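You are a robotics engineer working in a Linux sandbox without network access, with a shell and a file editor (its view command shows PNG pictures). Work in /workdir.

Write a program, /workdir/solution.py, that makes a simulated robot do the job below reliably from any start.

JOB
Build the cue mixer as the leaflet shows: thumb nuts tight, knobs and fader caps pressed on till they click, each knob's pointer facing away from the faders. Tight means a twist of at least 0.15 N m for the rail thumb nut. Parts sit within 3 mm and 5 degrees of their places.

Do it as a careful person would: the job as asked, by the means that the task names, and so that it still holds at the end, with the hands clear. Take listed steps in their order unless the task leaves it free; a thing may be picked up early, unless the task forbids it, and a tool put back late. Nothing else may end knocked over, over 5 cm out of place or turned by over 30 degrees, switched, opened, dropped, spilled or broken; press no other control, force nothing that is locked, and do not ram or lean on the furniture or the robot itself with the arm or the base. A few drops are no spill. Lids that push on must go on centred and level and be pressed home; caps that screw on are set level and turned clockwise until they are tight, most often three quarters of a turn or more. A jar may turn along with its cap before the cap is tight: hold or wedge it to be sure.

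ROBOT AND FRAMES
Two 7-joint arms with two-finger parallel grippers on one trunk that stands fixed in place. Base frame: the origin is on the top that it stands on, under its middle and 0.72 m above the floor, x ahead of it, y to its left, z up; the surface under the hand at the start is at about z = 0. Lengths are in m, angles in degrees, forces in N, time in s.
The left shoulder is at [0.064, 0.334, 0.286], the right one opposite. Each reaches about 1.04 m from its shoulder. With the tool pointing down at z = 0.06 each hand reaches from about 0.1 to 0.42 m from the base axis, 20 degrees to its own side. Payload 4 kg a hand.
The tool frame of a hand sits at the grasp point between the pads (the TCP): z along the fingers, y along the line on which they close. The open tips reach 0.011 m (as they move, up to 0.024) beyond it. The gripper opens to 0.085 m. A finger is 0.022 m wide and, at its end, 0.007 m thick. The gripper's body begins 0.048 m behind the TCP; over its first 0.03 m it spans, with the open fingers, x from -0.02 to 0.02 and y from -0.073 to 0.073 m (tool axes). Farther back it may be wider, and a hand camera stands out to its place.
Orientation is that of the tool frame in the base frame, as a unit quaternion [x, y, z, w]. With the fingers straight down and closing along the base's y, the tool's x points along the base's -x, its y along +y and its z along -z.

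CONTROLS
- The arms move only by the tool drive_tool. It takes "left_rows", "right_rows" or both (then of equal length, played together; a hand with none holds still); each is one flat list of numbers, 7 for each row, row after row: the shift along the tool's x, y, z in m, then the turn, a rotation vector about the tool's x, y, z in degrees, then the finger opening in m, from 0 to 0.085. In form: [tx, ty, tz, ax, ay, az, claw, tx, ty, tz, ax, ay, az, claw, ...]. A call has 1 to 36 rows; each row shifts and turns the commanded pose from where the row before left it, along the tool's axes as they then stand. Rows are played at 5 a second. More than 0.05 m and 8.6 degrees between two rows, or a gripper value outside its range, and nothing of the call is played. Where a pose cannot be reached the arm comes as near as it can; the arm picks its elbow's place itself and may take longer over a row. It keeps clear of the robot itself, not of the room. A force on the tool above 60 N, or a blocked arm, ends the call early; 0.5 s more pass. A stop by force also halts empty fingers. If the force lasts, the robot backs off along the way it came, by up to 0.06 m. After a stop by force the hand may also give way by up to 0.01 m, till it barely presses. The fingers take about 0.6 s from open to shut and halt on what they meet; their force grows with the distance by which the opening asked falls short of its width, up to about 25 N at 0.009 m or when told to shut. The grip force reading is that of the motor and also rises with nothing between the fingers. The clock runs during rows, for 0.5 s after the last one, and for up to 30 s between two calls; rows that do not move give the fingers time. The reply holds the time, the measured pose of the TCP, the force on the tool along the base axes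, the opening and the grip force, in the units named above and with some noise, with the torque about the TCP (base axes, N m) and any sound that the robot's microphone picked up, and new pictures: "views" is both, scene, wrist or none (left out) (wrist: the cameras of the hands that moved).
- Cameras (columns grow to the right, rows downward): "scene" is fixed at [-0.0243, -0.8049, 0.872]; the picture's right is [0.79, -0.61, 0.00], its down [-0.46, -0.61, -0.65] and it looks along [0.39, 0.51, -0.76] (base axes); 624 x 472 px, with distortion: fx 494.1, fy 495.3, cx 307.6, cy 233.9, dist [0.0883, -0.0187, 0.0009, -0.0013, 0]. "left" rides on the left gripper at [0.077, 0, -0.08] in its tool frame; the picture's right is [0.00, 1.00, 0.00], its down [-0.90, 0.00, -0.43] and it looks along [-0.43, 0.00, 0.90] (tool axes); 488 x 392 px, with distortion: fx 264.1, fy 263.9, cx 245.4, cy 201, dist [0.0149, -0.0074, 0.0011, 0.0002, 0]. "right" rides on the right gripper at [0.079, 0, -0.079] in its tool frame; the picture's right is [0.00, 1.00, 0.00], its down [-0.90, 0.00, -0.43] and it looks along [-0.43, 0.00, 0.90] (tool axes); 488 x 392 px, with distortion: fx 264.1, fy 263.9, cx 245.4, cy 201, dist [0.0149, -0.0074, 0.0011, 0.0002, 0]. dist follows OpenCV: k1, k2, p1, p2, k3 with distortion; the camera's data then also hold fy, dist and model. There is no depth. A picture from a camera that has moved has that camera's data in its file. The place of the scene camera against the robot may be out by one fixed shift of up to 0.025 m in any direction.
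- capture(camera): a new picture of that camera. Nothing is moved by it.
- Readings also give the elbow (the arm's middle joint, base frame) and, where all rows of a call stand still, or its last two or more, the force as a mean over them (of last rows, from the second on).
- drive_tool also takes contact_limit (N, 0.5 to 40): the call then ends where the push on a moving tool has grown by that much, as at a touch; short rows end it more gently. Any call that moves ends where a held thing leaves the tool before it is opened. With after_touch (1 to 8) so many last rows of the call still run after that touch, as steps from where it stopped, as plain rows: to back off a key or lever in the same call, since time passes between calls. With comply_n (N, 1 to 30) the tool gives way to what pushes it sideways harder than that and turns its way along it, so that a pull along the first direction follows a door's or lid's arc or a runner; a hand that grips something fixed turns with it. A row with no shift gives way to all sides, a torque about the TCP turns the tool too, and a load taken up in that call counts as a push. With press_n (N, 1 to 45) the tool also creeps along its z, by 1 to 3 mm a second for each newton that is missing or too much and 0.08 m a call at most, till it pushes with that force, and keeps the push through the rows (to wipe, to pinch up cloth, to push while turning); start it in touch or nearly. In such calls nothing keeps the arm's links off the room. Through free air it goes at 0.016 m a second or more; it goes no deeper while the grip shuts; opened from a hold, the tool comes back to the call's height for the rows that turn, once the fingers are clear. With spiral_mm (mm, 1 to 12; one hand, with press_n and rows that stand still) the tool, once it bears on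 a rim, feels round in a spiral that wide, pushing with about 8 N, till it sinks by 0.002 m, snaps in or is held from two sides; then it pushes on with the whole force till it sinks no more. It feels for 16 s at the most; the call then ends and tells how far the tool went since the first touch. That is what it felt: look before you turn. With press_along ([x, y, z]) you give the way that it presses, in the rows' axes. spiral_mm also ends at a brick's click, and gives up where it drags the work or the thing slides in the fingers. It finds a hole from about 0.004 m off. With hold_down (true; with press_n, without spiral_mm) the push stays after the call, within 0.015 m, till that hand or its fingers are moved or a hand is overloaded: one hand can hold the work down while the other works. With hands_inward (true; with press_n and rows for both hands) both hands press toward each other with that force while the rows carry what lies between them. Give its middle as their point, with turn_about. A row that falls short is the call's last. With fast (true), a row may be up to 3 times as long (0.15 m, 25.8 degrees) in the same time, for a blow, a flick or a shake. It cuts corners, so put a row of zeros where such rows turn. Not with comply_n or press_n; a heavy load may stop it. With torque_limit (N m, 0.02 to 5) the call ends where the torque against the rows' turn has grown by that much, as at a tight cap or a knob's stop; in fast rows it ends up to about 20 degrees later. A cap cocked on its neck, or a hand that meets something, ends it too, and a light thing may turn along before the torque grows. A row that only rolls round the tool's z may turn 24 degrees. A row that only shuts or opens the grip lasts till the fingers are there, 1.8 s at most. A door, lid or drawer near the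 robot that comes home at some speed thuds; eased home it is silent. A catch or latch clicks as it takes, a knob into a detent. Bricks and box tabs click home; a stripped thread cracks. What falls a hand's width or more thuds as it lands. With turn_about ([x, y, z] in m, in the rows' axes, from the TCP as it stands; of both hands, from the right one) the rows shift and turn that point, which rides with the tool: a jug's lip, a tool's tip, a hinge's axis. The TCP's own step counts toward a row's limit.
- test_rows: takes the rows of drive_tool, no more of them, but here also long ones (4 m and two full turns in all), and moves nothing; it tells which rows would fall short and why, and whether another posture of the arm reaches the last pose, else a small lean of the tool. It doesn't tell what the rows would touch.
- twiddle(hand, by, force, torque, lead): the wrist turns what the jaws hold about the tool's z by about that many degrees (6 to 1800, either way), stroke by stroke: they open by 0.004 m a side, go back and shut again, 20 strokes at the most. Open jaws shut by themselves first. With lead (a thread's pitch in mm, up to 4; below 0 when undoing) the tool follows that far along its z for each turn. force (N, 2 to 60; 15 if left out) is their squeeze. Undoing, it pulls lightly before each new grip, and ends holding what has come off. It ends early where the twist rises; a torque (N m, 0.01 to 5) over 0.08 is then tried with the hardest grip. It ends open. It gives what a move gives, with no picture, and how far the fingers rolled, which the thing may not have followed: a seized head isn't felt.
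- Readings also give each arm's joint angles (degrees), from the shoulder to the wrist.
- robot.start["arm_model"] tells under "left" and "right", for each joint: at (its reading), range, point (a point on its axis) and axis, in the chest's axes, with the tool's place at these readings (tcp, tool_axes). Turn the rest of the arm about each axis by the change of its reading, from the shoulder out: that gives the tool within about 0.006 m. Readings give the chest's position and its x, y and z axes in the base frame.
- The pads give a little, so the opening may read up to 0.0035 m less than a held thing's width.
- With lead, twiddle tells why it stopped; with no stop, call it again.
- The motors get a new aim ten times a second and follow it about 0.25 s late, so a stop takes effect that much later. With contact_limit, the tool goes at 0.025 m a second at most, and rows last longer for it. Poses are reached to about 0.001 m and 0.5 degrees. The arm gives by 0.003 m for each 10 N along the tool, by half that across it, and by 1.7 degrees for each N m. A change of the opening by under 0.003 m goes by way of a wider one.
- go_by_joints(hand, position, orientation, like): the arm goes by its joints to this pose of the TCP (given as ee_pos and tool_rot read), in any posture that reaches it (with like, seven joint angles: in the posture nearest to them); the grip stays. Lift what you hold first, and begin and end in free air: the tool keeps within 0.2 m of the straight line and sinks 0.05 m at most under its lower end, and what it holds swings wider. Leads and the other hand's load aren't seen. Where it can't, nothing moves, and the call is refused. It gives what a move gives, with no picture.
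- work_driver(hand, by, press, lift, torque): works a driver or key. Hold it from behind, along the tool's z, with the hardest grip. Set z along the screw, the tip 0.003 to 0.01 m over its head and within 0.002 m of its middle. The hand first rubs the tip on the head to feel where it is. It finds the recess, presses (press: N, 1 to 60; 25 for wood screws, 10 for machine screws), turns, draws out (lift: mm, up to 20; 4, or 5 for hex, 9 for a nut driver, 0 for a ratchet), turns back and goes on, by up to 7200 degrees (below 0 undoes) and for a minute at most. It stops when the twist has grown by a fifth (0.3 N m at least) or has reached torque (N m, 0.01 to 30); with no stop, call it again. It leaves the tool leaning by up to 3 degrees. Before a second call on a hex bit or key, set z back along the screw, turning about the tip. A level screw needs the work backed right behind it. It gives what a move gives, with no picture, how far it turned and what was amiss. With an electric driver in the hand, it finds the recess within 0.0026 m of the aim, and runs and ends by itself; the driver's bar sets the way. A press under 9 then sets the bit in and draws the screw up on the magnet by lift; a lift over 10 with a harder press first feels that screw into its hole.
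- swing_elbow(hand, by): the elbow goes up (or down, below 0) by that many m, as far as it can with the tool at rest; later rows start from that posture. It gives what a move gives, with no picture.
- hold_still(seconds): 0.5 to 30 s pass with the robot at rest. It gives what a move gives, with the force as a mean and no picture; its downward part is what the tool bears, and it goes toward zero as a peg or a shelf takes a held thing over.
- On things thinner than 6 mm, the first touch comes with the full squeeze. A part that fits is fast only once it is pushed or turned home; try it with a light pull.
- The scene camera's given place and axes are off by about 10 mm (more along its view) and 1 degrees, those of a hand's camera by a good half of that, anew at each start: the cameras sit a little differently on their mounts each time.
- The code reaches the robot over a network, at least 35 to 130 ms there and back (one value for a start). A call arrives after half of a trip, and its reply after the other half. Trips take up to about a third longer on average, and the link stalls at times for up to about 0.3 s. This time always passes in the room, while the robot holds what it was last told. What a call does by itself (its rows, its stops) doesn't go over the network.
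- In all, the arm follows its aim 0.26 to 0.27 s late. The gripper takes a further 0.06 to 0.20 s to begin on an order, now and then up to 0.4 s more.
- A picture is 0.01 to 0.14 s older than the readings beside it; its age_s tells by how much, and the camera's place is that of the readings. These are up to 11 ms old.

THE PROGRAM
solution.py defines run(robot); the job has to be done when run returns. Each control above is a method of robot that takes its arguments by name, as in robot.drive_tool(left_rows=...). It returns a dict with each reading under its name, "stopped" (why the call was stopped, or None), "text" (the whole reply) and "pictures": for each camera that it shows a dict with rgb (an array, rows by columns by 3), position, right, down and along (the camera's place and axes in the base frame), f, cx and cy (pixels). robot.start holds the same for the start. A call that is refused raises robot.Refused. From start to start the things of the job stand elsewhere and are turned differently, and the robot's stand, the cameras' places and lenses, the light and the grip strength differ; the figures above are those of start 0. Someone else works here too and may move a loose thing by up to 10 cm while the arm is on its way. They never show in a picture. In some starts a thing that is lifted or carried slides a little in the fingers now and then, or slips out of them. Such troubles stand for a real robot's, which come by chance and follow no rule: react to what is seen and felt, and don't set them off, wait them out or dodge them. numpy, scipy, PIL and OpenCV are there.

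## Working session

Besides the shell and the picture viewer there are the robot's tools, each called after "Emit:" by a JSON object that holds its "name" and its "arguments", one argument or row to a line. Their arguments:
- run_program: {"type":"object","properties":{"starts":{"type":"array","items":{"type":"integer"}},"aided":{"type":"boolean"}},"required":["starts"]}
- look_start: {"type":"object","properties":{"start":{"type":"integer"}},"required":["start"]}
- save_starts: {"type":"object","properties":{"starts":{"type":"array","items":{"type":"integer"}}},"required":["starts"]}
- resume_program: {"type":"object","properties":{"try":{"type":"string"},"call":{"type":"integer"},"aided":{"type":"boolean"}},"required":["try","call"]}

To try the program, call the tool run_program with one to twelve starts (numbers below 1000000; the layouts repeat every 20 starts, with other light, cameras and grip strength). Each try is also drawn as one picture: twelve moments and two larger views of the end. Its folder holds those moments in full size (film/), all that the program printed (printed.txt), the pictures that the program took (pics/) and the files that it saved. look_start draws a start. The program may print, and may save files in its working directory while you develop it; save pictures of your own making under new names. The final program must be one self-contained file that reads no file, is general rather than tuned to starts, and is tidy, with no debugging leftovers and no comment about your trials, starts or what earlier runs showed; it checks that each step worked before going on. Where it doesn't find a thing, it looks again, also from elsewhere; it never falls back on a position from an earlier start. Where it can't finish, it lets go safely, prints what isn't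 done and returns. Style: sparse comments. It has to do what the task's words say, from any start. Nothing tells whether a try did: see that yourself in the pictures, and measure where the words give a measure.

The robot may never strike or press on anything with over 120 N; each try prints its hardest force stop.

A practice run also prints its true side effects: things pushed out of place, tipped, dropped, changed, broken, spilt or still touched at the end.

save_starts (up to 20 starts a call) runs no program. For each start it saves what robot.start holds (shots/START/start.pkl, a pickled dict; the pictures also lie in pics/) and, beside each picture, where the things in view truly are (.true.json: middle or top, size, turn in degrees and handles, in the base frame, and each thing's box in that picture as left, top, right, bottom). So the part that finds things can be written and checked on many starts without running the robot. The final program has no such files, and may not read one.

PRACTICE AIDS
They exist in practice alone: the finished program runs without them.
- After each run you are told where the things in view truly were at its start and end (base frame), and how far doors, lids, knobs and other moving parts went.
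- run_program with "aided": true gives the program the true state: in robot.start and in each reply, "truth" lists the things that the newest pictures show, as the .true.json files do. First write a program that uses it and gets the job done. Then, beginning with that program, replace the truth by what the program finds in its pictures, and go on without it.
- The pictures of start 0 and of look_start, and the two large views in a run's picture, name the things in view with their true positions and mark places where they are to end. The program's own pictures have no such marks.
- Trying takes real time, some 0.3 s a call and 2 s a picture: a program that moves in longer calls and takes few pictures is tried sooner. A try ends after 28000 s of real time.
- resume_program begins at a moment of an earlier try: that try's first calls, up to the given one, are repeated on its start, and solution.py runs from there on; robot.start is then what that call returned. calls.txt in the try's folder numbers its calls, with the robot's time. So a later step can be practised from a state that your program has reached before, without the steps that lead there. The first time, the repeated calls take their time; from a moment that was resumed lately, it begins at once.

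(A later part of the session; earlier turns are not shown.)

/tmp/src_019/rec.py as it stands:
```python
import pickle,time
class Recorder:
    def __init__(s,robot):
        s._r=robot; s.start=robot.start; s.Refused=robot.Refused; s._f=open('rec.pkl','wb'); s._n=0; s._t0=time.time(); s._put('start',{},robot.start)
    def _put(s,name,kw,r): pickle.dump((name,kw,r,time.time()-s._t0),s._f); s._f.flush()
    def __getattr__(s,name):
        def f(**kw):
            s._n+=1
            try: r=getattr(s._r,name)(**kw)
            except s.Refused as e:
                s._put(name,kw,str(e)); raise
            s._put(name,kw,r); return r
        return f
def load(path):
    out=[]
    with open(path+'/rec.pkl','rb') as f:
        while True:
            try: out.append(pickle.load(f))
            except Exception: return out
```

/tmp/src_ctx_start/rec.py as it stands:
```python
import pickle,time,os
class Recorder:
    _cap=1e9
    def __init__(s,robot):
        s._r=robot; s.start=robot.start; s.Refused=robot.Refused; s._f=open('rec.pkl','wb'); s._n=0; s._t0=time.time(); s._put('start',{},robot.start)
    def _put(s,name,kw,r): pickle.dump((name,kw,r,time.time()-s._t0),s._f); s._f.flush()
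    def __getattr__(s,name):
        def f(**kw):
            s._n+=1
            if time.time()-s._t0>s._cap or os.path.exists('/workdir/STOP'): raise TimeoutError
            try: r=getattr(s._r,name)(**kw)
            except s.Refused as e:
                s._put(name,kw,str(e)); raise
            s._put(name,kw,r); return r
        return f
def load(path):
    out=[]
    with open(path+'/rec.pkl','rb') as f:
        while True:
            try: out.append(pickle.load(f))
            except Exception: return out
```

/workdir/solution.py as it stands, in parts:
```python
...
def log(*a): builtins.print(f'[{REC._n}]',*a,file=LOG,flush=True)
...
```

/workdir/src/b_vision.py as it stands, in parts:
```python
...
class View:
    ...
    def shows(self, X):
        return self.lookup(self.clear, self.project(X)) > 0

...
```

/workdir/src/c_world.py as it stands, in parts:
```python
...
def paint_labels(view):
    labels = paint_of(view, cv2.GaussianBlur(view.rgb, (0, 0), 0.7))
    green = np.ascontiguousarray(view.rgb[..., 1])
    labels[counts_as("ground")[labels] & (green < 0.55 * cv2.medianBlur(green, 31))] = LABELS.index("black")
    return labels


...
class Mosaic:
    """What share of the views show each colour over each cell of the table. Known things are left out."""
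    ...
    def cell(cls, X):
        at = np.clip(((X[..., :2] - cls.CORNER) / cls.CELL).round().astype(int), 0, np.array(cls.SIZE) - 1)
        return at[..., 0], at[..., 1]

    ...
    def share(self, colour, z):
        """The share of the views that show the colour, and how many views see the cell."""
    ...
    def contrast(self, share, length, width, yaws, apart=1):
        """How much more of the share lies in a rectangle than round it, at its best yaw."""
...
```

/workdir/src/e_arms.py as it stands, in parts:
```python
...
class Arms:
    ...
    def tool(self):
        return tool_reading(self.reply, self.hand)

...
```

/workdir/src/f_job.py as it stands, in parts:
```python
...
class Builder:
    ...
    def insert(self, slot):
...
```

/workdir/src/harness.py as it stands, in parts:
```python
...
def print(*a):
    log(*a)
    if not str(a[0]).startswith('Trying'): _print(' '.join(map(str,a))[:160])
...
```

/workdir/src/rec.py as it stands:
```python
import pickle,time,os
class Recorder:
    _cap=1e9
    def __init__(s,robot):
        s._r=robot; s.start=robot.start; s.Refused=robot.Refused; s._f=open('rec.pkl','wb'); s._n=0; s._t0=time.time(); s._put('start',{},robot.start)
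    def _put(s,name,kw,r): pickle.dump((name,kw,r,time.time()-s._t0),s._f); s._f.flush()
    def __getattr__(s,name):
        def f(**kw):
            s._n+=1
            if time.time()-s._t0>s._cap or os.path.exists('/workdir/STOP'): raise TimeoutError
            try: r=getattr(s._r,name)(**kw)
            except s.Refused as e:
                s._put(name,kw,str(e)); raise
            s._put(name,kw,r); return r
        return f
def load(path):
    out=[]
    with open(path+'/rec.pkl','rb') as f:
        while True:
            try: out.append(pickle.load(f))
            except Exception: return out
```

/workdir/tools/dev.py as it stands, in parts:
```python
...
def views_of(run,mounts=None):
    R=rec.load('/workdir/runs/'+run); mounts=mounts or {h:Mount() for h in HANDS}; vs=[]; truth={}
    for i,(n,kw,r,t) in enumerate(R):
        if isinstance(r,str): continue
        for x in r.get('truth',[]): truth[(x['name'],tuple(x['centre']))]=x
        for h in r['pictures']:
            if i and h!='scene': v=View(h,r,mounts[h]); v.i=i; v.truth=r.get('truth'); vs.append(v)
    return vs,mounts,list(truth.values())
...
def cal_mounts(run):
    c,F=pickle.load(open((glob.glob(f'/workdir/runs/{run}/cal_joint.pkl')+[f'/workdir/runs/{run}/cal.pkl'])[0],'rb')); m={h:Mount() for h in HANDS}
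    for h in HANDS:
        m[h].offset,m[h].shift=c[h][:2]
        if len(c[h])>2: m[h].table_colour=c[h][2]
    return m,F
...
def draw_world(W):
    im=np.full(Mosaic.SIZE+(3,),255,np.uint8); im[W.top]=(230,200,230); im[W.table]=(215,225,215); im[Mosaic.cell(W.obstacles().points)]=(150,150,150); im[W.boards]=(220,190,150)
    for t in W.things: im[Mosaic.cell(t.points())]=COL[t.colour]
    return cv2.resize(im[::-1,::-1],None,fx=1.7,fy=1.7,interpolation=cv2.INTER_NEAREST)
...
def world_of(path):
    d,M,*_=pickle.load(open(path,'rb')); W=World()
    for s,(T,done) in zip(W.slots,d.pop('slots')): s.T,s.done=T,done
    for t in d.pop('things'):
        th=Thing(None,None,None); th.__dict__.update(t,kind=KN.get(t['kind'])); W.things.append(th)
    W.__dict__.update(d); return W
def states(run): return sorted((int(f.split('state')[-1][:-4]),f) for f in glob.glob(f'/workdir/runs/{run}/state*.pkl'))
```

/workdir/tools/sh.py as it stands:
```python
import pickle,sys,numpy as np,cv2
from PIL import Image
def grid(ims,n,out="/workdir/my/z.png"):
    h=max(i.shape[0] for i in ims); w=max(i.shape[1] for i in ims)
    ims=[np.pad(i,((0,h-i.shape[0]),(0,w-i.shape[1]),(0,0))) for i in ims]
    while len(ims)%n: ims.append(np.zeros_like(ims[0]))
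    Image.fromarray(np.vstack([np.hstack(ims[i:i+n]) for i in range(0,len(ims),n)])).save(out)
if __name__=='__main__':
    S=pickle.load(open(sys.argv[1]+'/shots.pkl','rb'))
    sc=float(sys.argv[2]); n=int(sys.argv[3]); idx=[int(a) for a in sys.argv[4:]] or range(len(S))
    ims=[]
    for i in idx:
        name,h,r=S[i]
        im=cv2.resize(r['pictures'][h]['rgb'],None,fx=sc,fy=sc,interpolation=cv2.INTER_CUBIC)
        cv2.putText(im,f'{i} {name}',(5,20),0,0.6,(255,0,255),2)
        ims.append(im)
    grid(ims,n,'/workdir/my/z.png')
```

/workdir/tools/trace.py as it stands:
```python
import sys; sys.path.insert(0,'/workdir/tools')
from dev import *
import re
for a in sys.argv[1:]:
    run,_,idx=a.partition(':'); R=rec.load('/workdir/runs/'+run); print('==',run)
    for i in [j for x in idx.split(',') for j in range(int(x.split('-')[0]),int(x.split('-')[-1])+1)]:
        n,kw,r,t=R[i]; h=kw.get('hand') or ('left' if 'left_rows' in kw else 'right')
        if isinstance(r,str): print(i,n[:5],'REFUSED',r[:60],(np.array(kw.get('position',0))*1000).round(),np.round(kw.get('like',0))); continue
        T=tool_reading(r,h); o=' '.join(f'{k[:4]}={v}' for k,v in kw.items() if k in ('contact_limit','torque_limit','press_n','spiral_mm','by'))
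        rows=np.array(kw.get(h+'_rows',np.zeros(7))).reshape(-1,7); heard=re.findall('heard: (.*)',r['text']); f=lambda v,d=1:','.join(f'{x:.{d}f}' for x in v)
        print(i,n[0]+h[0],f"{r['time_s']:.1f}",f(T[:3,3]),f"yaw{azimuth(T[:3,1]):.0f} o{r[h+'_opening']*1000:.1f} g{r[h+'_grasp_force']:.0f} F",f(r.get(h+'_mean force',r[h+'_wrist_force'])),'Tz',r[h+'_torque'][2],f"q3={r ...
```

Emit:
{"name": "run_program", "arguments": {
  "starts": [65,68,73,79,76,78,60,61,62,63,64,66],
  "aided": true
}}

```text
start 65: the program ran to its end; ended at 1930 s after 860 calls; force stops 0; side effects: none; picture: runs/027_start65/film.png
truly, at the start (base frame, m): mixer frame middle [0.243, 0.317, 0.03], turned 79.0 degrees; vocal strip middle [0.252, 0.633, 0.029], turned -73.0 degrees; guitar strip middle [0.371, 0.794, 0.027], turned 7.0 degrees; drum strip middle [0.37, 0.508, 0.031], turned -90.0 degrees; master strip middle [0.469, 0.65, 0.031], turned -80.0 degrees; clamp rail middle [0.434, -0.005, 0.021], turned -90.0 degrees; clamp rail middle [0.474, -0.005, 0.021], turned -90.0 degrees; rail thumb nut middle [0.427, 0.183, 0.008], turned 95.0 degrees; rail thumb nut middle [0.289, -0.091, 0.017], turned -175.0 degrees; rail thumb nut middle [0.21, 0.126, 0.008], turned -113.0 degrees; vocal knob middle [0.541, 0.183, 0.009], turned -126.0 degrees; guitar knob middle [0.527, 0.287, 0.009], turned -142.0 degrees; drum knob middle [0.45, 0.432, 0.009], turned -74.0 degrees; vocal knob middle [0.499, 0.19, 0.009], turned 111.0 degrees; guitar knob middle [0.196, -0.028, 0.009], turned 81.0 degrees; drum knob middle [0.133, -0.126, 0.009], turned 150.0 degrees
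truly, at the end (base frame, m): mixer frame middle [0.246, 0.316, 0.03], turned 79.0 degrees; vocal strip middle [0.233, 0.251, 0.034], turned 79.0 degrees; guitar strip middle [0.241, 0.295, 0.034], turned 79.0 degrees; drum strip middle [0.25, 0.338, 0.034], turned 79.0 degrees; master strip middle [0.259, 0.381, 0.034], turned 79.0 degrees; clamp rail middle [0.434, -0.005, 0.021], turned -90.0 degrees; clamp rail middle [0.474, -0.005, 0.021], turned -90.0 degrees; rail thumb nut middle [0.427, 0.183, 0.008], turned 95.0 degrees; rail thumb nut middle [0.289, -0.091, 0.017], turned -175.0 degrees; rail thumb nut middle [0.313, -0.222, 0.008], turned 60.0 degrees; rail thumb nut middle [0.21, 0.126, 0.008], turned -113.0 degrees; vocal knob middle [0.541, 0.183, 0.009], turned -126.0 degrees; guitar knob middle [0.527, 0.287, 0.009], turned -142.0 degrees; drum knob middle [0.45, 0.432, 0.009], turned -74.0 degrees; vocal knob middle [0.499, 0.19, 0.009], turned 111.0 degrees; guitar knob middle [0.196, -0.028, 0.009], turned 81.0 degrees
Stopped: there is no room to grip the rail
Not done: steel rail at (0, 82); steel rail at (0, -82); brass thumb nut at (-104, 82); brass thumb nut at (-104, -82); brass thumb nut at (104, 82); brass thum
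real 2241 cpu 65 MB 235

start 68: the program ran to its end; ended at 2486 s after 1069 calls; force stops 0; side effects: none; picture: runs/027_start68/film.png
truly, at the start (base frame, m): mixer frame middle [0.266, 0.316, 0.03], turned -1.0 degrees; vocal strip middle [0.252, 0.561, 0.029], turned -72.0 degrees; guitar strip middle [0.34, 0.757, 0.03], turned 128.0 degrees; drum strip middle [0.56, 0.46, 0.022], turned 19.0 degrees; master strip middle [0.37, 0.644, 0.031], turned -90.0 degrees; clamp rail middle [0.434, -0.005, 0.021], turned -90.0 degrees; clamp rail middle [0.474, -0.005, 0.021], turned -90.0 degrees; rail thumb nut middle [0.152, 0.177, 0.008], turned 12.0 degrees; rail thumb nut middle [0.248, -0.232, 0.008], turned -33.0 degrees; rail thumb nut middle [0.418, 0.168, 0.008], turned 159.0 degrees; rail thumb nut middle [0.173, 0.054, 0.008], turned 98.0 degrees; vocal knob middle [0.332, -0.145, 0.009], turned -180.0 degrees; guitar knob middle [0.531, 0.289, 0.009], turned 52.0 degrees; drum knob middle [0.503, 0.162, 0.009], turned -42.0 degrees; vocal knob middle [0.38, -0.183, 0.009], turned -160.0 degrees; guitar knob middle [0.128, -0.111, 0.009], turned -95.0 degrees
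truly, at the end (base frame, m): mixer frame middle [0.272, 0.318, 0.03], turned 0.0 degrees; vocal strip middle [0.207, 0.319, 0.034], turned 0.0 degrees; guitar strip middle [0.25, 0.319, 0.034], turned 0.0 degrees; drum strip middle [0.294, 0.318, 0.034], turned 0.0 degrees; master strip middle [0.339, 0.318, 0.034], turned 0.0 degrees; clamp rail middle [0.273, 0.4, 0.045], turned 0.0 degrees; clamp rail middle [0.273, 0.237, 0.045], turned 0.0 degrees; rail thumb nut middle [0.169, 0.401, 0.057], turned -40.0 degrees; rail thumb nut middle [0.377, 0.4, 0.057], turned 36.0 degrees; rail thumb nut middle [0.168, 0.237, 0.057], turned 146.0 degrees; rail thumb nut middle [0.376, 0.236, 0.057], turned 46.0 degrees; vocal knob middle [0.207, 0.376, 0.052], turned -4.0 degrees; guitar knob middle [0.25, 0.376, 0.052], turned 0.0 degrees; drum knob middle [0.294, 0.34, 0.052], turned -1.0 degrees; vocal knob middle [0.207, 0.341, 0.052], turned -1.0 degrees; guitar knob middle [0.25, 0.341, 0.052], turned 1.0 degrees
The mixer is built.
real 3170 cpu 43 MB 227

start 73: the program ran to its end; ended at 1897 s after 761 calls; force stops 0; side effects: none; picture: runs/027_start73/film.png
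truly, at the start (base frame, m): mixer frame middle [0.307, -0.227, 0.03], turned 52.0 degrees; vocal strip middle [0.208, 0.032, 0.031], turned -45.0 degrees; guitar strip middle [0.112, 0.151, 0.031], turned 119.0 degrees; drum strip middle [0.23, -0.029, 0.031], turned 135.0 degrees; master strip middle [0.16, 0.081, 0.031], turned -45.0 degrees; clamp rail middle [0.664, -0.333, 0.021], turned -45.0 degrees; clamp rail middle [0.692, -0.305, 0.021], turned -45.0 degrees; rail thumb nut middle [0.642, -0.16, 0.008], turned 65.0 degrees; rail thumb nut middle [0.603, -0.546, 0.009], turned 62.0 degrees; rail thumb nut middle [0.725, -0.47, 0.008], turned 159.0 degrees; rail thumb nut middle [0.448, -0.35, 0.011], turned 46.0 degrees; vocal knob middle [0.464, -0.55, 0.009], turned -30.0 degrees; guitar knob middle [0.401, 0.025, 0.009], turned 176.0 degrees; drum knob middle [0.665, -0.431, 0.018], turned 120.0 degrees; vocal knob middle [0.702, -0.556, 0.009], turned 132.0 degrees; guitar knob middle [0.474, -0.49, 0.009], turned -115.0 degrees
truly, at the end (base frame, m): mixer frame middle [0.328, -0.21, 0.03], turned 51.0 degrees; vocal strip middle [0.286, -0.261, 0.034], turned 51.0 degrees; guitar strip middle [0.315, -0.227, 0.034], turned 51.0 degrees; drum strip middle [0.342, -0.194, 0.034], turned 51.0 degrees; master strip middle [0.369, -0.159, 0.034], turned 51.0 degrees; clamp rail middle [0.265, -0.157, 0.045], turned 51.0 degrees; clamp rail middle [0.392, -0.262, 0.045], turned 51.0 degrees; rail thumb nut middle [0.198, -0.239, 0.057], turned 13.0 degrees; rail thumb nut middle [0.325, -0.343, 0.057], turned 90.0 degrees; rail thumb nut middle [0.33, -0.078, 0.057], turned -168.0 degrees; rail thumb nut middle [0.457, -0.182, 0.057], turned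 44.0 degrees; vocal knob middle [0.242, -0.225, 0.052], turned 51.0 degrees; guitar knob middle [0.27, -0.191, 0.052], turned 49.0 degrees; drum knob middle [0.325, -0.18, 0.052], turned 52.0 degrees; vocal knob middle [0.269, -0.247, 0.052], turned 51.0 degrees; guitar knob middle [0.298, -0.213, 0.052], turned 52.0 degrees
The mixer is built.
real 2475 cpu 38 MB 234

start 79: the program ran to its end; ended at 2388 s after 933 calls; force stops 0; side effects: none; picture: runs/027_start79/film.png
truly, at the start (base frame, m): mixer frame middle [0.217, -0.135, 0.03], turned 179.0 degrees; vocal strip middle [0.533, -0.069, 0.022], turned 86.0 degrees; guitar strip middle [0.445, 0.401, 0.022], turned -79.0 degrees; drum strip middle [0.26, 0.157, 0.03], turned -90.0 degrees; master strip middle [0.37, 0.244, 0.031], turned -90.0 degrees; clamp rail middle [0.434, -0.405, 0.021], turned -90.0 degrees; clamp rail middle [0.474, -0.405, 0.021], turned -90.0 degrees; rail thumb nut middle [0.184, -0.557, 0.008], turned 114.0 degrees; rail thumb nut middle [0.459, -0.57, 0.008], turned -95.0 degrees; rail thumb nut middle [0.341, -0.586, 0.008], turned 3.0 degrees; rail thumb nut middle [0.24, -0.468, 0.009], turned 35.0 degrees; vocal knob middle [0.134, -0.37, 0.009], turned 149.0 degrees; guitar knob middle [0.222, -0.308, 0.009], turned -87.0 degrees; drum knob middle [0.406, -0.169, 0.009], turned 84.0 degrees; vocal knob middle [0.197, -0.419, 0.009], turned -93.0 degrees; guitar knob middle [0.287, -0.426, 0.018], turned -93.0 degrees
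truly, at the end (base frame, m): mixer frame middle [0.223, -0.104, 0.03], turned 179.0 degrees; vocal strip middle [0.289, -0.105, 0.034], turned 179.0 degrees; guitar strip middle [0.245, -0.105, 0.034], turned 179.0 degrees; drum strip middle [0.201, -0.103, 0.034], turned 179.0 degrees; master strip middle [0.157, -0.103, 0.034], turned 179.0 degrees; clamp rail middle [0.222, -0.187, 0.045], turned -1.0 degrees; clamp rail middle [0.224, -0.022, 0.045], turned -1.0 degrees; rail thumb nut middle [0.328, -0.024, 0.057], turned -161.0 degrees; rail thumb nut middle [0.117, -0.184, 0.057], turned -5.0 degrees; rail thumb nut middle [0.12, -0.02, 0.057], turned 87.0 degrees; rail thumb nut middle [0.325, -0.188, 0.057], turned 94.0 degrees; vocal knob middle [0.288, -0.127, 0.052], turned 178.0 degrees; guitar knob middle [0.244, -0.162, 0.052], turned 180.0 degrees; drum knob middle [0.201, -0.125, 0.052], turned 178.0 degrees; vocal knob middle [0.288, -0.162, 0.052], turned 179.0 degrees; guitar knob middle [0.244, -0.127, 0.052], turned 179.0 degrees
The mixer is built.
real 3018 cpu 45 MB 228

start 76: the program ran to its end; ended at 2507 s after 924 calls; force stops 0; side effects: none; picture: runs/027_start76/film.png
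truly, at the start (base frame, m): mixer frame middle [0.268, -0.239, 0.03], turned -86.0 degrees; vocal strip middle [0.508, -0.236, 0.022], turned -45.0 degrees; guitar strip middle [0.327, 0.231, 0.028], turned -46.0 degrees; drum strip middle [0.382, -0.049, 0.031], turned 88.0 degrees; master strip middle [0.182, 0.025, 0.021], turned 177.0 degrees; clamp rail middle [0.384, -0.555, 0.021], turned -90.0 degrees; clamp rail middle [0.424, -0.555, 0.021], turned -90.0 degrees; rail thumb nut middle [0.315, -0.58, 0.017], turned -142.0 degrees; rail thumb nut middle [0.391, -0.725, 0.008], turned -82.0 degrees; rail thumb nut middle [0.116, -0.481, 0.008], turned -147.0 degrees; rail thumb nut middle [0.139, -0.424, 0.008], turned -49.0 degrees; vocal knob middle [0.261, -0.805, 0.009], turned -165.0 degrees; guitar knob middle [0.459, -0.398, 0.009], turned 172.0 degrees; drum knob middle [0.218, -0.517, 0.018], turned 144.0 degrees; vocal knob middle [0.263, -0.538, 0.018], turned -20.0 degrees; guitar knob middle [0.28, -0.643, 0.018], turned -15.0 degrees
truly, at the end (base frame, m): mixer frame middle [0.268, -0.239, 0.03], turned -86.0 degrees; vocal strip middle [0.264, -0.173, 0.034], turned -86.0 degrees; guitar strip middle [0.267, -0.216, 0.034], turned -86.0 degrees; drum strip middle [0.27, -0.26, 0.034], turned -86.0 degrees; master strip middle [0.274, -0.305, 0.034], turned -86.0 degrees; clamp rail middle [0.351, -0.232, 0.045], turned -86.0 degrees; clamp rail middle [0.186, -0.244, 0.045], turned -86.0 degrees; rail thumb nut middle [0.358, -0.336, 0.057], turned -107.0 degrees; rail thumb nut middle [0.194, -0.348, 0.057], turned -115.0 degrees; rail thumb nut middle [0.342, -0.129, 0.057], turned -63.0 degrees; rail thumb nut middle [0.179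, -0.141, 0.057], turned 61.0 degrees; vocal knob middle [0.32, -0.169, 0.052], turned -86.0 degrees; guitar knob middle [0.324, -0.212, 0.052], turned -86.0 degrees; drum knob middle [0.327, -0.256, 0.052], turned -86.0 degrees; vocal knob middle [0.286, -0.171, 0.052], turned -86.0 degrees; guitar knob middle [0.289, -0.215, 0.052], turned -86.0 degrees
The mixer is built.
real 3005 cpu 47 MB 237

start 78: the program ran to its end; ended at 2041 s after 810 calls; force stops 0; side effects: none; picture: runs/027_start78/film.png
truly, at the start (base frame, m): mixer frame middle [0.46, 0.342, 0.03], turned -4.0 degrees; vocal strip middle [0.393, 0.723, 0.031], turned 82.0 degrees; guitar strip middle [0.23, 0.833, 0.022], turned 102.0 degrees; drum strip middle [0.248, 0.41, 0.022], turned -160.0 degrees; master strip middle [0.483, 0.583, 0.029], turned -44.0 degrees; clamp rail middle [0.434, -0.005, 0.021], turned -90.0 degrees; clamp rail middle [0.474, -0.005, 0.021], turned -90.0 degrees; rail thumb nut middle [0.453, 0.197, 0.008], turned -89.0 degrees; rail thumb nut middle [0.465, -0.175, 0.008], turned 18.0 degrees; rail thumb nut middle [0.288, 0.219, 0.008], turned -177.0 degrees; rail thumb nut middle [0.383, -0.192, 0.008], turned -124.0 degrees; vocal knob middle [0.209, 0.146, 0.009], turned -45.0 degrees; guitar knob middle [0.281, -0.092, 0.018], turned 12.0 degrees; drum knob middle [0.471, 0.136, 0.009], turned 61.0 degrees; guitar knob middle [0.225, -0.038, 0.009], turned -97.0 degrees; drum knob middle [0.165, 0.274, 0.009], turned -106.0 degrees
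truly, at the end (base frame, m): mixer frame middle [0.46, 0.342, 0.03], turned -4.0 degrees; vocal strip middle [0.394, 0.346, 0.034], turned -3.0 degrees; guitar strip middle [0.438, 0.343, 0.034], turned -4.0 degrees; drum strip middle [0.483, 0.341, 0.034], turned -4.0 degrees; master strip middle [0.526, 0.337, 0.034], turned -4.0 degrees; clamp rail middle [0.455, 0.259, 0.045], turned -4.0 degrees; clamp rail middle [0.466, 0.424, 0.045], turned -4.0 degrees; rail thumb nut middle [0.362, 0.43, 0.057], turned -78.0 degrees; rail thumb nut middle [0.559, 0.253, 0.057], turned 28.0 degrees; rail thumb nut middle [0.351, 0.266, 0.057], turned 158.0 degrees; rail thumb nut middle [0.57, 0.417, 0.057], turned -74.0 degrees; vocal knob middle [0.398, 0.403, 0.052], turned -4.0 degrees; guitar knob middle [0.44, 0.365, 0.052], turned -4.0 degrees; drum knob middle [0.486, 0.397, 0.052], turned -3.0 degrees; vocal knob middle [0.396, 0.368, 0.052], turned -4.0 degrees; guitar knob middle [0.442, 0.4, 0.052], turned -4.0 degrees
The mixer is built.
real 2771 cpu 41 MB 230

start 60: the program ran to its end; ended at 2108 s after 784 calls; force stops 0; side effects: none; picture: runs/027_start60/film.png
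truly, at the start (base frame, m): mixer frame middle [0.533, -0.091, 0.03], turned -79.0 degrees; vocal strip middle [0.248, -0.058, 0.022], turned 1.0 degrees; guitar strip middle [0.346, 0.391, 0.027], turned 14.0 degrees; drum strip middle [0.319, 0.159, 0.031], turned -91.0 degrees; master strip middle [0.37, 0.244, 0.031], turned -90.0 degrees; clamp rail middle [0.434, -0.405, 0.021], turned -90.0 degrees; clamp rail middle [0.474, -0.405, 0.021], turned -90.0 degrees; rail thumb nut middle [0.205, -0.522, 0.008], turned -59.0 degrees; rail thumb nut middle [0.242, -0.594, 0.008], turned -49.0 degrees; rail thumb nut middle [0.359, -0.432, 0.017], turned 103.0 degrees; rail thumb nut middle [0.193, -0.462, 0.008], turned -55.0 degrees; vocal knob middle [0.52, -0.277, 0.009], turned -90.0 degrees; guitar knob middle [0.319, -0.12, 0.009], turned 49.0 degrees; drum knob middle [0.159, -0.361, 0.009], turned -49.0 degrees; vocal knob middle [0.322, -0.302, 0.018], turned -25.0 degrees; guitar knob middle [0.143, -0.263, 0.009], turned -107.0 degrees
truly, at the end (base frame, m): mixer frame middle [0.533, -0.091, 0.03], turned -79.0 degrees; vocal strip middle [0.521, -0.026, 0.034], turned -79.0 degrees; guitar strip middle [0.529, -0.069, 0.034], turned -79.0 degrees; drum strip middle [0.538, -0.112, 0.034], turned -79.0 degrees; master strip middle [0.546, -0.156, 0.034], turned -79.0 degrees; clamp rail middle [0.453, -0.106, 0.045], turned -79.0 degrees; clamp rail middle [0.614, -0.076, 0.045], turned -79.0 degrees; rail thumb nut middle [0.633, -0.177, 0.057], turned -14.0 degrees; rail thumb nut middle [0.472, -0.208, 0.057], turned 10.0 degrees; rail thumb nut middle [0.594, 0.027, 0.057], turned 138.0 degrees; rail thumb nut middle [0.433, -0.004,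 0.057], turned 18.0 degrees; vocal knob middle [0.577, -0.015, 0.052], turned -79.0 degrees; guitar knob middle [0.551, -0.065, 0.052], turned -81.0 degrees; drum knob middle [0.594, -0.102, 0.052], turned -79.0 degrees; vocal knob middle [0.543, -0.022, 0.052], turned -80.0 degrees; guitar knob middle [0.585, -0.059, 0.052], turned -80.0 degrees
The mixer is built.
real 2687 cpu 44 MB 235

start 61: the program ran to its end; ended at 1923 s after 768 calls; force stops 0; side effects: none; picture: runs/027_start61/film.png
truly, at the start (base frame, m): mixer frame middle [0.352, -0.207, 0.03], turned -42.0 degrees; vocal strip middle [0.208, 0.033, 0.031], turned -45.0 degrees; guitar strip middle [0.04, 0.177, 0.027], turned -114.0 degrees; drum strip middle [0.256, -0.016, 0.031], turned -45.0 degrees; master strip middle [0.16, 0.081, 0.031], turned -45.0 degrees; clamp rail middle [0.664, -0.333, 0.021], turned -45.0 degrees; clamp rail middle [0.692, -0.305, 0.021], turned -45.0 degrees; rail thumb nut middle [0.497, -0.547, 0.008], turned 19.0 degrees; rail thumb nut middle [0.527, -0.468, 0.011], turned 128.0 degrees; rail thumb nut middle [0.454, -0.477, 0.008], turned 5.0 degrees; rail thumb nut middle [0.565, -0.411, 0.017], turned -77.0 degrees; vocal knob middle [0.565, -0.204, 0.009], turned -111.0 degrees; guitar knob middle [0.521, -0.397, 0.018], turned -133.0 degrees; drum knob middle [0.515, -0.282, 0.009], turned -144.0 degrees; vocal knob middle [0.539, -0.117, 0.009], turned 37.0 degrees; guitar knob middle [0.562, -0.566, 0.009], turned 81.0 degrees
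truly, at the end (base frame, m): mixer frame middle [0.352, -0.207, 0.03], turned -42.0 degrees; vocal strip middle [0.303, -0.163, 0.034], turned -42.0 degrees; guitar strip middle [0.335, -0.192, 0.034], turned -42.0 degrees; drum strip middle [0.368, -0.221, 0.034], turned -42.0 degrees; master strip middle [0.401, -0.251, 0.034], turned -42.0 degrees; clamp rail middle [0.407, -0.145, 0.045], turned -42.0 degrees; clamp rail middle [0.297, -0.267, 0.045], turned -42.0 degrees; rail thumb nut middle [0.374, -0.338, 0.057], turned 21.0 degrees; rail thumb nut middle [0.484, -0.216, 0.057], turned -98.0 degrees; rail thumb nut middle [0.22, -0.198, 0.057], turned 34.0 degrees; rail thumb nut middle [0.33, -0.076, 0.057], turned -36.0 degrees; vocal knob middle [0.341, -0.12, 0.052], turned -41.0 degrees; guitar knob middle [0.35, -0.176, 0.052], turned -42.0 degrees; drum knob middle [0.383, -0.205, 0.052], turned -42.0 degrees; vocal knob middle [0.318, -0.146, 0.052], turned -43.0 degrees; guitar knob middle [0.373, -0.15, 0.052], turned -44.0 degrees
The mixer is built.
real 2586 cpu 39 MB 226

start 62: the program ran to its end; ended at 1805 s after 631 calls; force stops 0; side effects: none; picture: runs/027_start62/film.png
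truly, at the start (base frame, m): mixer frame middle [0.31, -0.336, 0.03], turned 0.0 degrees; vocal strip middle [0.37, -0.024, 0.031], turned -90.0 degrees; guitar strip middle [0.282, 0.218, 0.022], turned 141.0 degrees; drum strip middle [0.589, -0.284, 0.022], turned 114.0 degrees; master strip middle [0.294, -0.119, 0.031], turned -76.0 degrees; clamp rail middle [0.434, -0.605, 0.021], turned -90.0 degrees; clamp rail middle [0.474, -0.605, 0.021], turned -90.0 degrees; rail thumb nut middle [0.242, -0.467, 0.008], turned 80.0 degrees; rail thumb nut middle [0.335, -0.834, 0.008], turned -89.0 degrees; rail thumb nut middle [0.141, -0.749, 0.008], turned -54.0 degrees; rail thumb nut middle [0.323, -0.746, 0.008], turned -92.0 degrees; vocal knob middle [0.286, -0.641, 0.018], turned 100.0 degrees; guitar knob middle [0.179, -0.588, 0.009], turned -40.0 degrees; drum knob middle [0.327, -0.454, 0.009], turned 16.0 degrees; vocal knob middle [0.287, -0.496, 0.018], turned -146.0 degrees; guitar knob middle [0.515, -0.381, 0.009], turned -77.0 degrees
truly, at the end (base frame, m): mixer frame middle [0.309, -0.336, 0.03], turned 0.0 degrees; vocal strip middle [0.243, -0.335, 0.034], turned 0.0 degrees; guitar strip middle [0.287, -0.336, 0.034], turned 0.0 degrees; drum strip middle [0.331, -0.336, 0.034], turned 0.0 degrees; master strip middle [0.376, -0.336, 0.034], turned 0.0 degrees; clamp rail middle [0.309, -0.255, 0.045], turned 0.0 degrees; clamp rail middle [0.309, -0.418, 0.046], turned 0.0 degrees; rail thumb nut middle [0.206, -0.254, 0.057], turned 44.0 degrees; rail thumb nut middle [0.414, -0.255, 0.057], turned -40.0 degrees; rail thumb nut middle [0.141, -0.749, 0.008], turned -54.0 degrees; rail thumb nut middle [0.205, -0.418, 0.057], turned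 -60.0 degrees; vocal knob middle [0.286, -0.641, 0.018], turned 100.0 degrees; guitar knob middle [0.179, -0.588, 0.009], turned -40.0 degrees; drum knob middle [0.327, -0.454, 0.009], turned 16.0 degrees; vocal knob middle [0.287, -0.496, 0.018], turned -146.0 degrees; guitar knob middle [0.515, -0.381, 0.009], turned -77.0 degrees
Stopped: no brass thumb nut was found
Not done: brass thumb nut at (104, -82); red knob at (-66, 57); blue knob at (-22, 57); black knob at (22, 57); red knob at (-66, 22); blue knob at (-22, 22); b
real 2324 cpu 50 MB 246

start 63: the program ran to its end; ended at 1812 s after 716 calls; force stops 0; side effects: none; picture: runs/027_start63/film.png
truly, at the start (base frame, m): mixer frame middle [0.212, -0.022, 0.03], turned -5.0 degrees; vocal strip middle [0.37, 0.276, 0.031], turned -90.0 degrees; guitar strip middle [0.324, 0.474, 0.028], turned -123.0 degrees; drum strip middle [0.37, 0.208, 0.031], turned -90.0 degrees; master strip middle [0.37, 0.344, 0.031], turned -90.0 degrees; clamp rail middle [0.434, -0.305, 0.021], turned -90.0 degrees; clamp rail middle [0.474, -0.305, 0.021], turned -90.0 degrees; rail thumb nut middle [0.256, -0.51, 0.008], turned 52.0 degrees; rail thumb nut middle [0.257, -0.443, 0.01], turned -170.0 degrees; rail thumb nut middle [0.53, 0.028, 0.008], turned -5.0 degrees; rail thumb nut middle [0.208, -0.317, 0.008], turned 5.0 degrees; vocal knob middle [0.32, -0.179, 0.018], turned 35.0 degrees; guitar knob middle [0.279, -0.384, 0.018], turned 102.0 degrees; drum knob middle [0.552, 0.082, 0.009], turned -147.0 degrees; vocal knob middle [0.469, 0.008, 0.009], turned 170.0 degrees; guitar knob middle [0.596, -0.027, 0.009], turned -46.0 degrees
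truly, at the end (base frame, m): mixer frame middle [0.212, -0.021, 0.03], turned -5.0 degrees; vocal strip middle [0.146, -0.015, 0.034], turned -5.0 degrees; guitar strip middle [0.19, -0.02, 0.034], turned -5.0 degrees; drum strip middle [0.234, -0.024, 0.034], turned -5.0 degrees; master strip middle [0.277, -0.028, 0.034], turned -5.0 degrees; clamp rail middle [0.22, 0.06, 0.045], turned -5.0 degrees; clamp rail middle [0.203, -0.102, 0.045], turned -5.0 degrees; rail thumb nut middle [0.307, -0.113, 0.057], turned 126.0 degrees; rail thumb nut middle [0.323, 0.05, 0.057], turned -27.0 degrees; rail thumb nut middle [0.1, -0.093, 0.057], turned -68.0 degrees; rail thumb nut middle [0.116, 0.07, 0.057], turned -22.0 degrees; vocal knob middle [0.148, 0.007, 0.052], turned -5.0 degrees; guitar knob middle [0.192, 0.002, 0.052], turned -5.0 degrees; drum knob middle [0.236, -0.002, 0.052], turned -6.0 degrees; vocal knob middle [0.151, 0.042, 0.052], turned -6.0 degrees; guitar knob middle [0.195, 0.037, 0.052], turned -6.0 degrees
The mixer is built.
real 2352 cpu 34 MB 236

start 64: the program ran to its end; ended at 2350 s after 932 calls; force stops 0; side effects: none; picture: runs/027_start64/film.png
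truly, at the start (base frame, m): mixer frame middle [0.31, 0.312, 0.03], turned -87.0 degrees; vocal strip middle [0.351, 0.609, 0.031], turned -79.0 degrees; guitar strip middle [0.428, 0.755, 0.031], turned 70.0 degrees; drum strip middle [0.329, 0.529, 0.031], turned 92.0 degrees; master strip middle [0.544, 0.5, 0.022], turned -32.0 degrees; clamp rail middle [0.434, -0.005, 0.021], turned -90.0 degrees; clamp rail middle [0.474, -0.005, 0.021], turned -90.0 degrees; rail thumb nut middle [0.388, 0.143, 0.008], turned 130.0 degrees; rail thumb nut middle [0.339, -0.192, 0.008], turned 70.0 degrees; rail thumb nut middle [0.256, 0.142, 0.011], turned 4.0 degrees; vocal knob middle [0.452, 0.214, 0.009], turned -85.0 degrees; guitar knob middle [0.273, -0.101, 0.018], turned -76.0 degrees; drum knob middle [0.346, -0.06, 0.018], turned -153.0 degrees; vocal knob middle [0.246, -0.162, 0.009], turned -35.0 degrees; guitar knob middle [0.61, 0.24, 0.009], turned 174.0 degrees; drum knob middle [0.529, 0.303, 0.009], turned -170.0 degrees
truly, at the end (base frame, m): mixer frame middle [0.309, 0.313, 0.03], turned -86.0 degrees; vocal strip middle [0.304, 0.379, 0.034], turned -86.0 degrees; guitar strip middle [0.307, 0.335, 0.034], turned -87.0 degrees; drum strip middle [0.31, 0.291, 0.034], turned -86.0 degrees; master strip middle [0.313, 0.247, 0.034], turned -86.0 degrees; clamp rail middle [0.391, 0.318, 0.045], turned -86.0 degrees; clamp rail middle [0.227, 0.308, 0.045], turned -87.0 degrees; rail thumb nut middle [0.384, 0.422, 0.057], turned 152.0 degrees; rail thumb nut middle [0.397, 0.214, 0.057], turned 63.0 degrees; rail thumb nut middle [0.22, 0.411, 0.057], turned -161.0 degrees; rail thumb nut middle [0.233, 0.204, 0.057], turned -114.0 degrees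; vocal knob middle [0.361, 0.382, 0.052], turned -87.0 degrees; guitar knob middle [0.329, 0.336, 0.052], turned -87.0 degrees; drum knob middle [0.332, 0.292, 0.052], turned -87.0 degrees; vocal knob middle [0.326, 0.38, 0.052], turned -86.0 degrees; guitar knob middle [0.364, 0.338, 0.052], turned -87.0 degrees
The mixer is built.
real 3006 cpu 52 MB 222

start 66: the program ran to its end; ended at 2184 s after 877 calls; force stops 0; side effects: none; picture: runs/027_start66/film.png
truly, at the start (base frame, m): mixer frame middle [0.43, 0.33, 0.03], turned 178.0 degrees; vocal strip middle [0.37, 0.576, 0.031], turned -90.0 degrees; drum strip middle [0.37, 0.508, 0.031], turned -90.0 degrees; master strip middle [0.37, 0.644, 0.031], turned -90.0 degrees; clamp rail middle [0.434, -0.005, 0.021], turned -90.0 degrees; clamp rail middle [0.474, -0.005, 0.021], turned -90.0 degrees; rail thumb nut middle [0.557, 0.174, 0.008], turned -6.0 degrees; rail thumb nut middle [0.595, 0.27, 0.008], turned -170.0 degrees; rail thumb nut middle [0.312, 0.195, 0.008], turned -177.0 degrees; rail thumb nut middle [0.41, -0.196, 0.008], turned -9.0 degrees; vocal knob middle [0.158, 0.061, 0.009], turned 57.0 degrees; guitar knob middle [0.147, 0.228, 0.009], turned 63.0 degrees; drum knob middle [0.427, 0.175, 0.009], turned 10.0 degrees; vocal knob middle [0.276, -0.041, 0.018], turned 142.0 degrees; guitar knob middle [0.237, 0.134, 0.009], turned 146.0 degrees; drum knob middle [0.303, -0.167, 0.009], turned -150.0 degrees
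truly, at the end (base frame, m): mixer frame middle [0.43, 0.33, 0.03], turned 178.0 degrees; vocal strip middle [0.495, 0.328, 0.034], turned 178.0 degrees; guitar strip middle [0.452, 0.33, 0.034], turned 178.0 degrees; drum strip middle [0.408, 0.331, 0.034], turned 178.0 degrees; master strip middle [0.363, 0.332, 0.034], turned 178.0 degrees; clamp rail middle [0.427, 0.249, 0.046], turned -2.0 degrees; clamp rail middle [0.433, 0.413, 0.046], turned -2.0 degrees; rail thumb nut middle [0.531, 0.245, 0.057], turned -8.0 degrees; rail thumb nut middle [0.537, 0.408, 0.057], turned -171.0 degrees; rail thumb nut middle [0.323, 0.252, 0.057], turned 168.0 degrees; rail thumb nut middle [0.329, 0.416, 0.057], turned 54.0 degrees; vocal knob middle [0.493, 0.271, 0.052], turned 177.0 degrees; guitar knob middle [0.45, 0.273, 0.052], turned 178.0 degrees; drum knob middle [0.406, 0.274, 0.052], turned 177.0 degrees; vocal knob middle [0.495, 0.306, 0.052], turned 178.0 degrees; guitar knob middle [0.451, 0.308, 0.052], turned 177.0 degrees
The mixer is built.
real 2881 cpu 40 MB 229
```

```bash
cd /workdir; cat > tools/brief.sh <<'E'
for r in "$@"; do echo "${r##*start}: $(grep -h 'Trying again\|DOUBT\|STUCK\|Traceback' $r/log.txt | sed 's/Trying again: //; s/ the / /g; s/thumb //; s/fader //; s/slipped out/slip/' | cut -c1-75 | head -12 | tr '\n' ' ')"; done
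E
bash tools/brief.sh runs/027*; for s in 65 68 73; do n=$(grep -m1 "pick" runs/027_start$s/log.txt | tr -d '[]' | cut -d' ' -f1); grep -m1 pick runs/027_start$s/log.txt; python3 tools/trace.py 027_start$s:$((n+1))-$((n+7)) | grep -B1 -A1 "cont=20" | cut -c1-200; done; grep -n "inspect brass" runs/027_start62/log.txt | cut -d: -f2 | tr '\n' ' '
```

```text
60: [108] strip slip [271] nut slip 
61: 
62: [117] strip slip 
63: 
64: [95] strip slip [582] knob slip 
65: [198] there is no room to grip rail [242] there is no room to grip rail [286] there is no room to grip rail [330] there is no room to grip rail [374] there is no room to grip rail [418] there is no room to grip rail [462] there is no room to grip rail [506] there is no room to grip rail [550] there is no room to grip rail [594] there is no room to grip rail [638] there is no room to grip rail [682] there is no room to grip rail 
66: [151] DOUBT 3 cream strip at (-66, 0) 0.58 [-0.26  0.31  3.79] 1.0 [157] DOUBT 4 cream strip at (-66, 0) 0.35 [-0.14 -0.49  3.76] 0.8 [336] nut did not get tight [588] DOUBT 3 black knob at (22, 57) 0.9 [-0.27  0.23  0.3 ] 9.9 [594] DOUBT 4 black knob at (22, 57) 0.78 [-0.3   0.49  0.39] 8.9 [773] cap did not go on 
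68: [641] nut is askew in fingers [836] DOUBT 3 red knob at (-66, 57) 0.83 [ 0.38 -0.37  0.4 ] 4.4 
73: 
76: [128] fingers did not get down to part [483] nut did not get tight [492] no clear way for arm 
78: [493] grip missed part 
79: [833] cap slip 
[59] pick right lean 0 open 12 to [282. 309.   0.]
62 dr 155.9 243.5,316.6,48.9 yaw-101 o6.6 g33 F -0.1,0.5,-0.2 Tz -0.01 q3=2   
63 dr 158.0 246.8,316.4,48.9 yaw-101 o6.6 g33 F 4.1,0.4,-0.2 Tz 0.04 q3=2 cont=20 row 8: the force on the tool changed by as much as was asked 
64 dr 159.5 244.7,316.5,48.9 yaw-101 o14.7 g0 F 0.8,0.1,0.0 Tz -0.02 q3=2   
[59] pick right lean 0 open 12 to [306. 316.   0.]
62 dr 153.2 265.6,315.0,49.0 yaw-1 o6.7 g40 F 0.7,-0.0,0.2 Tz 0.01 q3=-0   
63 dr 155.6 273.3,317.2,49.1 yaw-0 o6.7 g40 F 2.8,2.0,-0.9 Tz 0.02 q3=-1 cont=20 row 9: the force on the tool changed by as much as was asked 
64 dr 157.2 273.3,317.2,49.1 yaw-0 o14.9 g0 F 0.5,-0.2,0.1 Tz -0.02 q3=-0   
[59] pick left lean 0 open 12 to [ 340. -205.    0.]
62 dl 160.8 307.7,-228.0,48.6 yaw-129 o6.9 g26 F 0.1,-0.3,-0.0 Tz 0.06 q3=0   
63 dl 164.2 329.1,-211.4,48.7 yaw-129 o6.9 g26 F -11.4,-7.6,0.1 Tz -0.03 q3=-1 cont=20  
64 dl 166.1 329.0,-211.5,48.7 yaw-129 o14.9 g0 F 0.1,0.0,0.3 Tz 0.0 q3=-1   
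[219] inspect brass True thumb nut [ 242. -467.    8.] 0 [283] inspect brass True thumb nut [ 323. -746.    8.] 0 [364] inspect brass True thumb nut [ 335. -833.    8.] 0 
```

```bash
cd /workdir; cat > /tmp/m2.py <<'E'
import sys; sys.path.insert(0,'/workdir/tools')
from dev import *
run='027_start62'; m,F=cal_mounts(run); vs,m,tr=views_of(run,m)
W=world_of(states(run)[0][1]); P=np.array([141,-749,8.])
V=[v for v in vs if v.shows(P)]; print([v.i for v in V])
ims=[cv2.resize(draw_world(W),(500,300),interpolation=cv2.INTER_AREA)]
pal=np.array([(200,220,200),(220,190,150),(120,120,140),(0,0,0),(255,230,150),(255,255,255),(0,170,0),(255,230,0),(255,120,0),(220,0,0),(0,60,255)],np.uint8)
v=V[0]; ims+=[cv2.resize(v.rgb,(373,300)),cv2.resize(pal[paint_labels(v)],(373,300))]
M=Mosaic([v for v in vs if v.i<45 and abs(v.tool[2,3]-360)<3]); sh,seen=M.share('brass',9); c=Mosaic.cell(P); print(sh[c],seen[c],M.contrast(sh,16,16,[0],2)[0][c],W.table[c],W.top[c])
mont([np.hstack(ims)],1)
E
python3 /tmp/m2.py
```

```text
[21, 23, 217, 219, 281, 426, 469, 533, 535, 549, 551, 553, 555, 591]
0.5 2.0 0.32 True True
```

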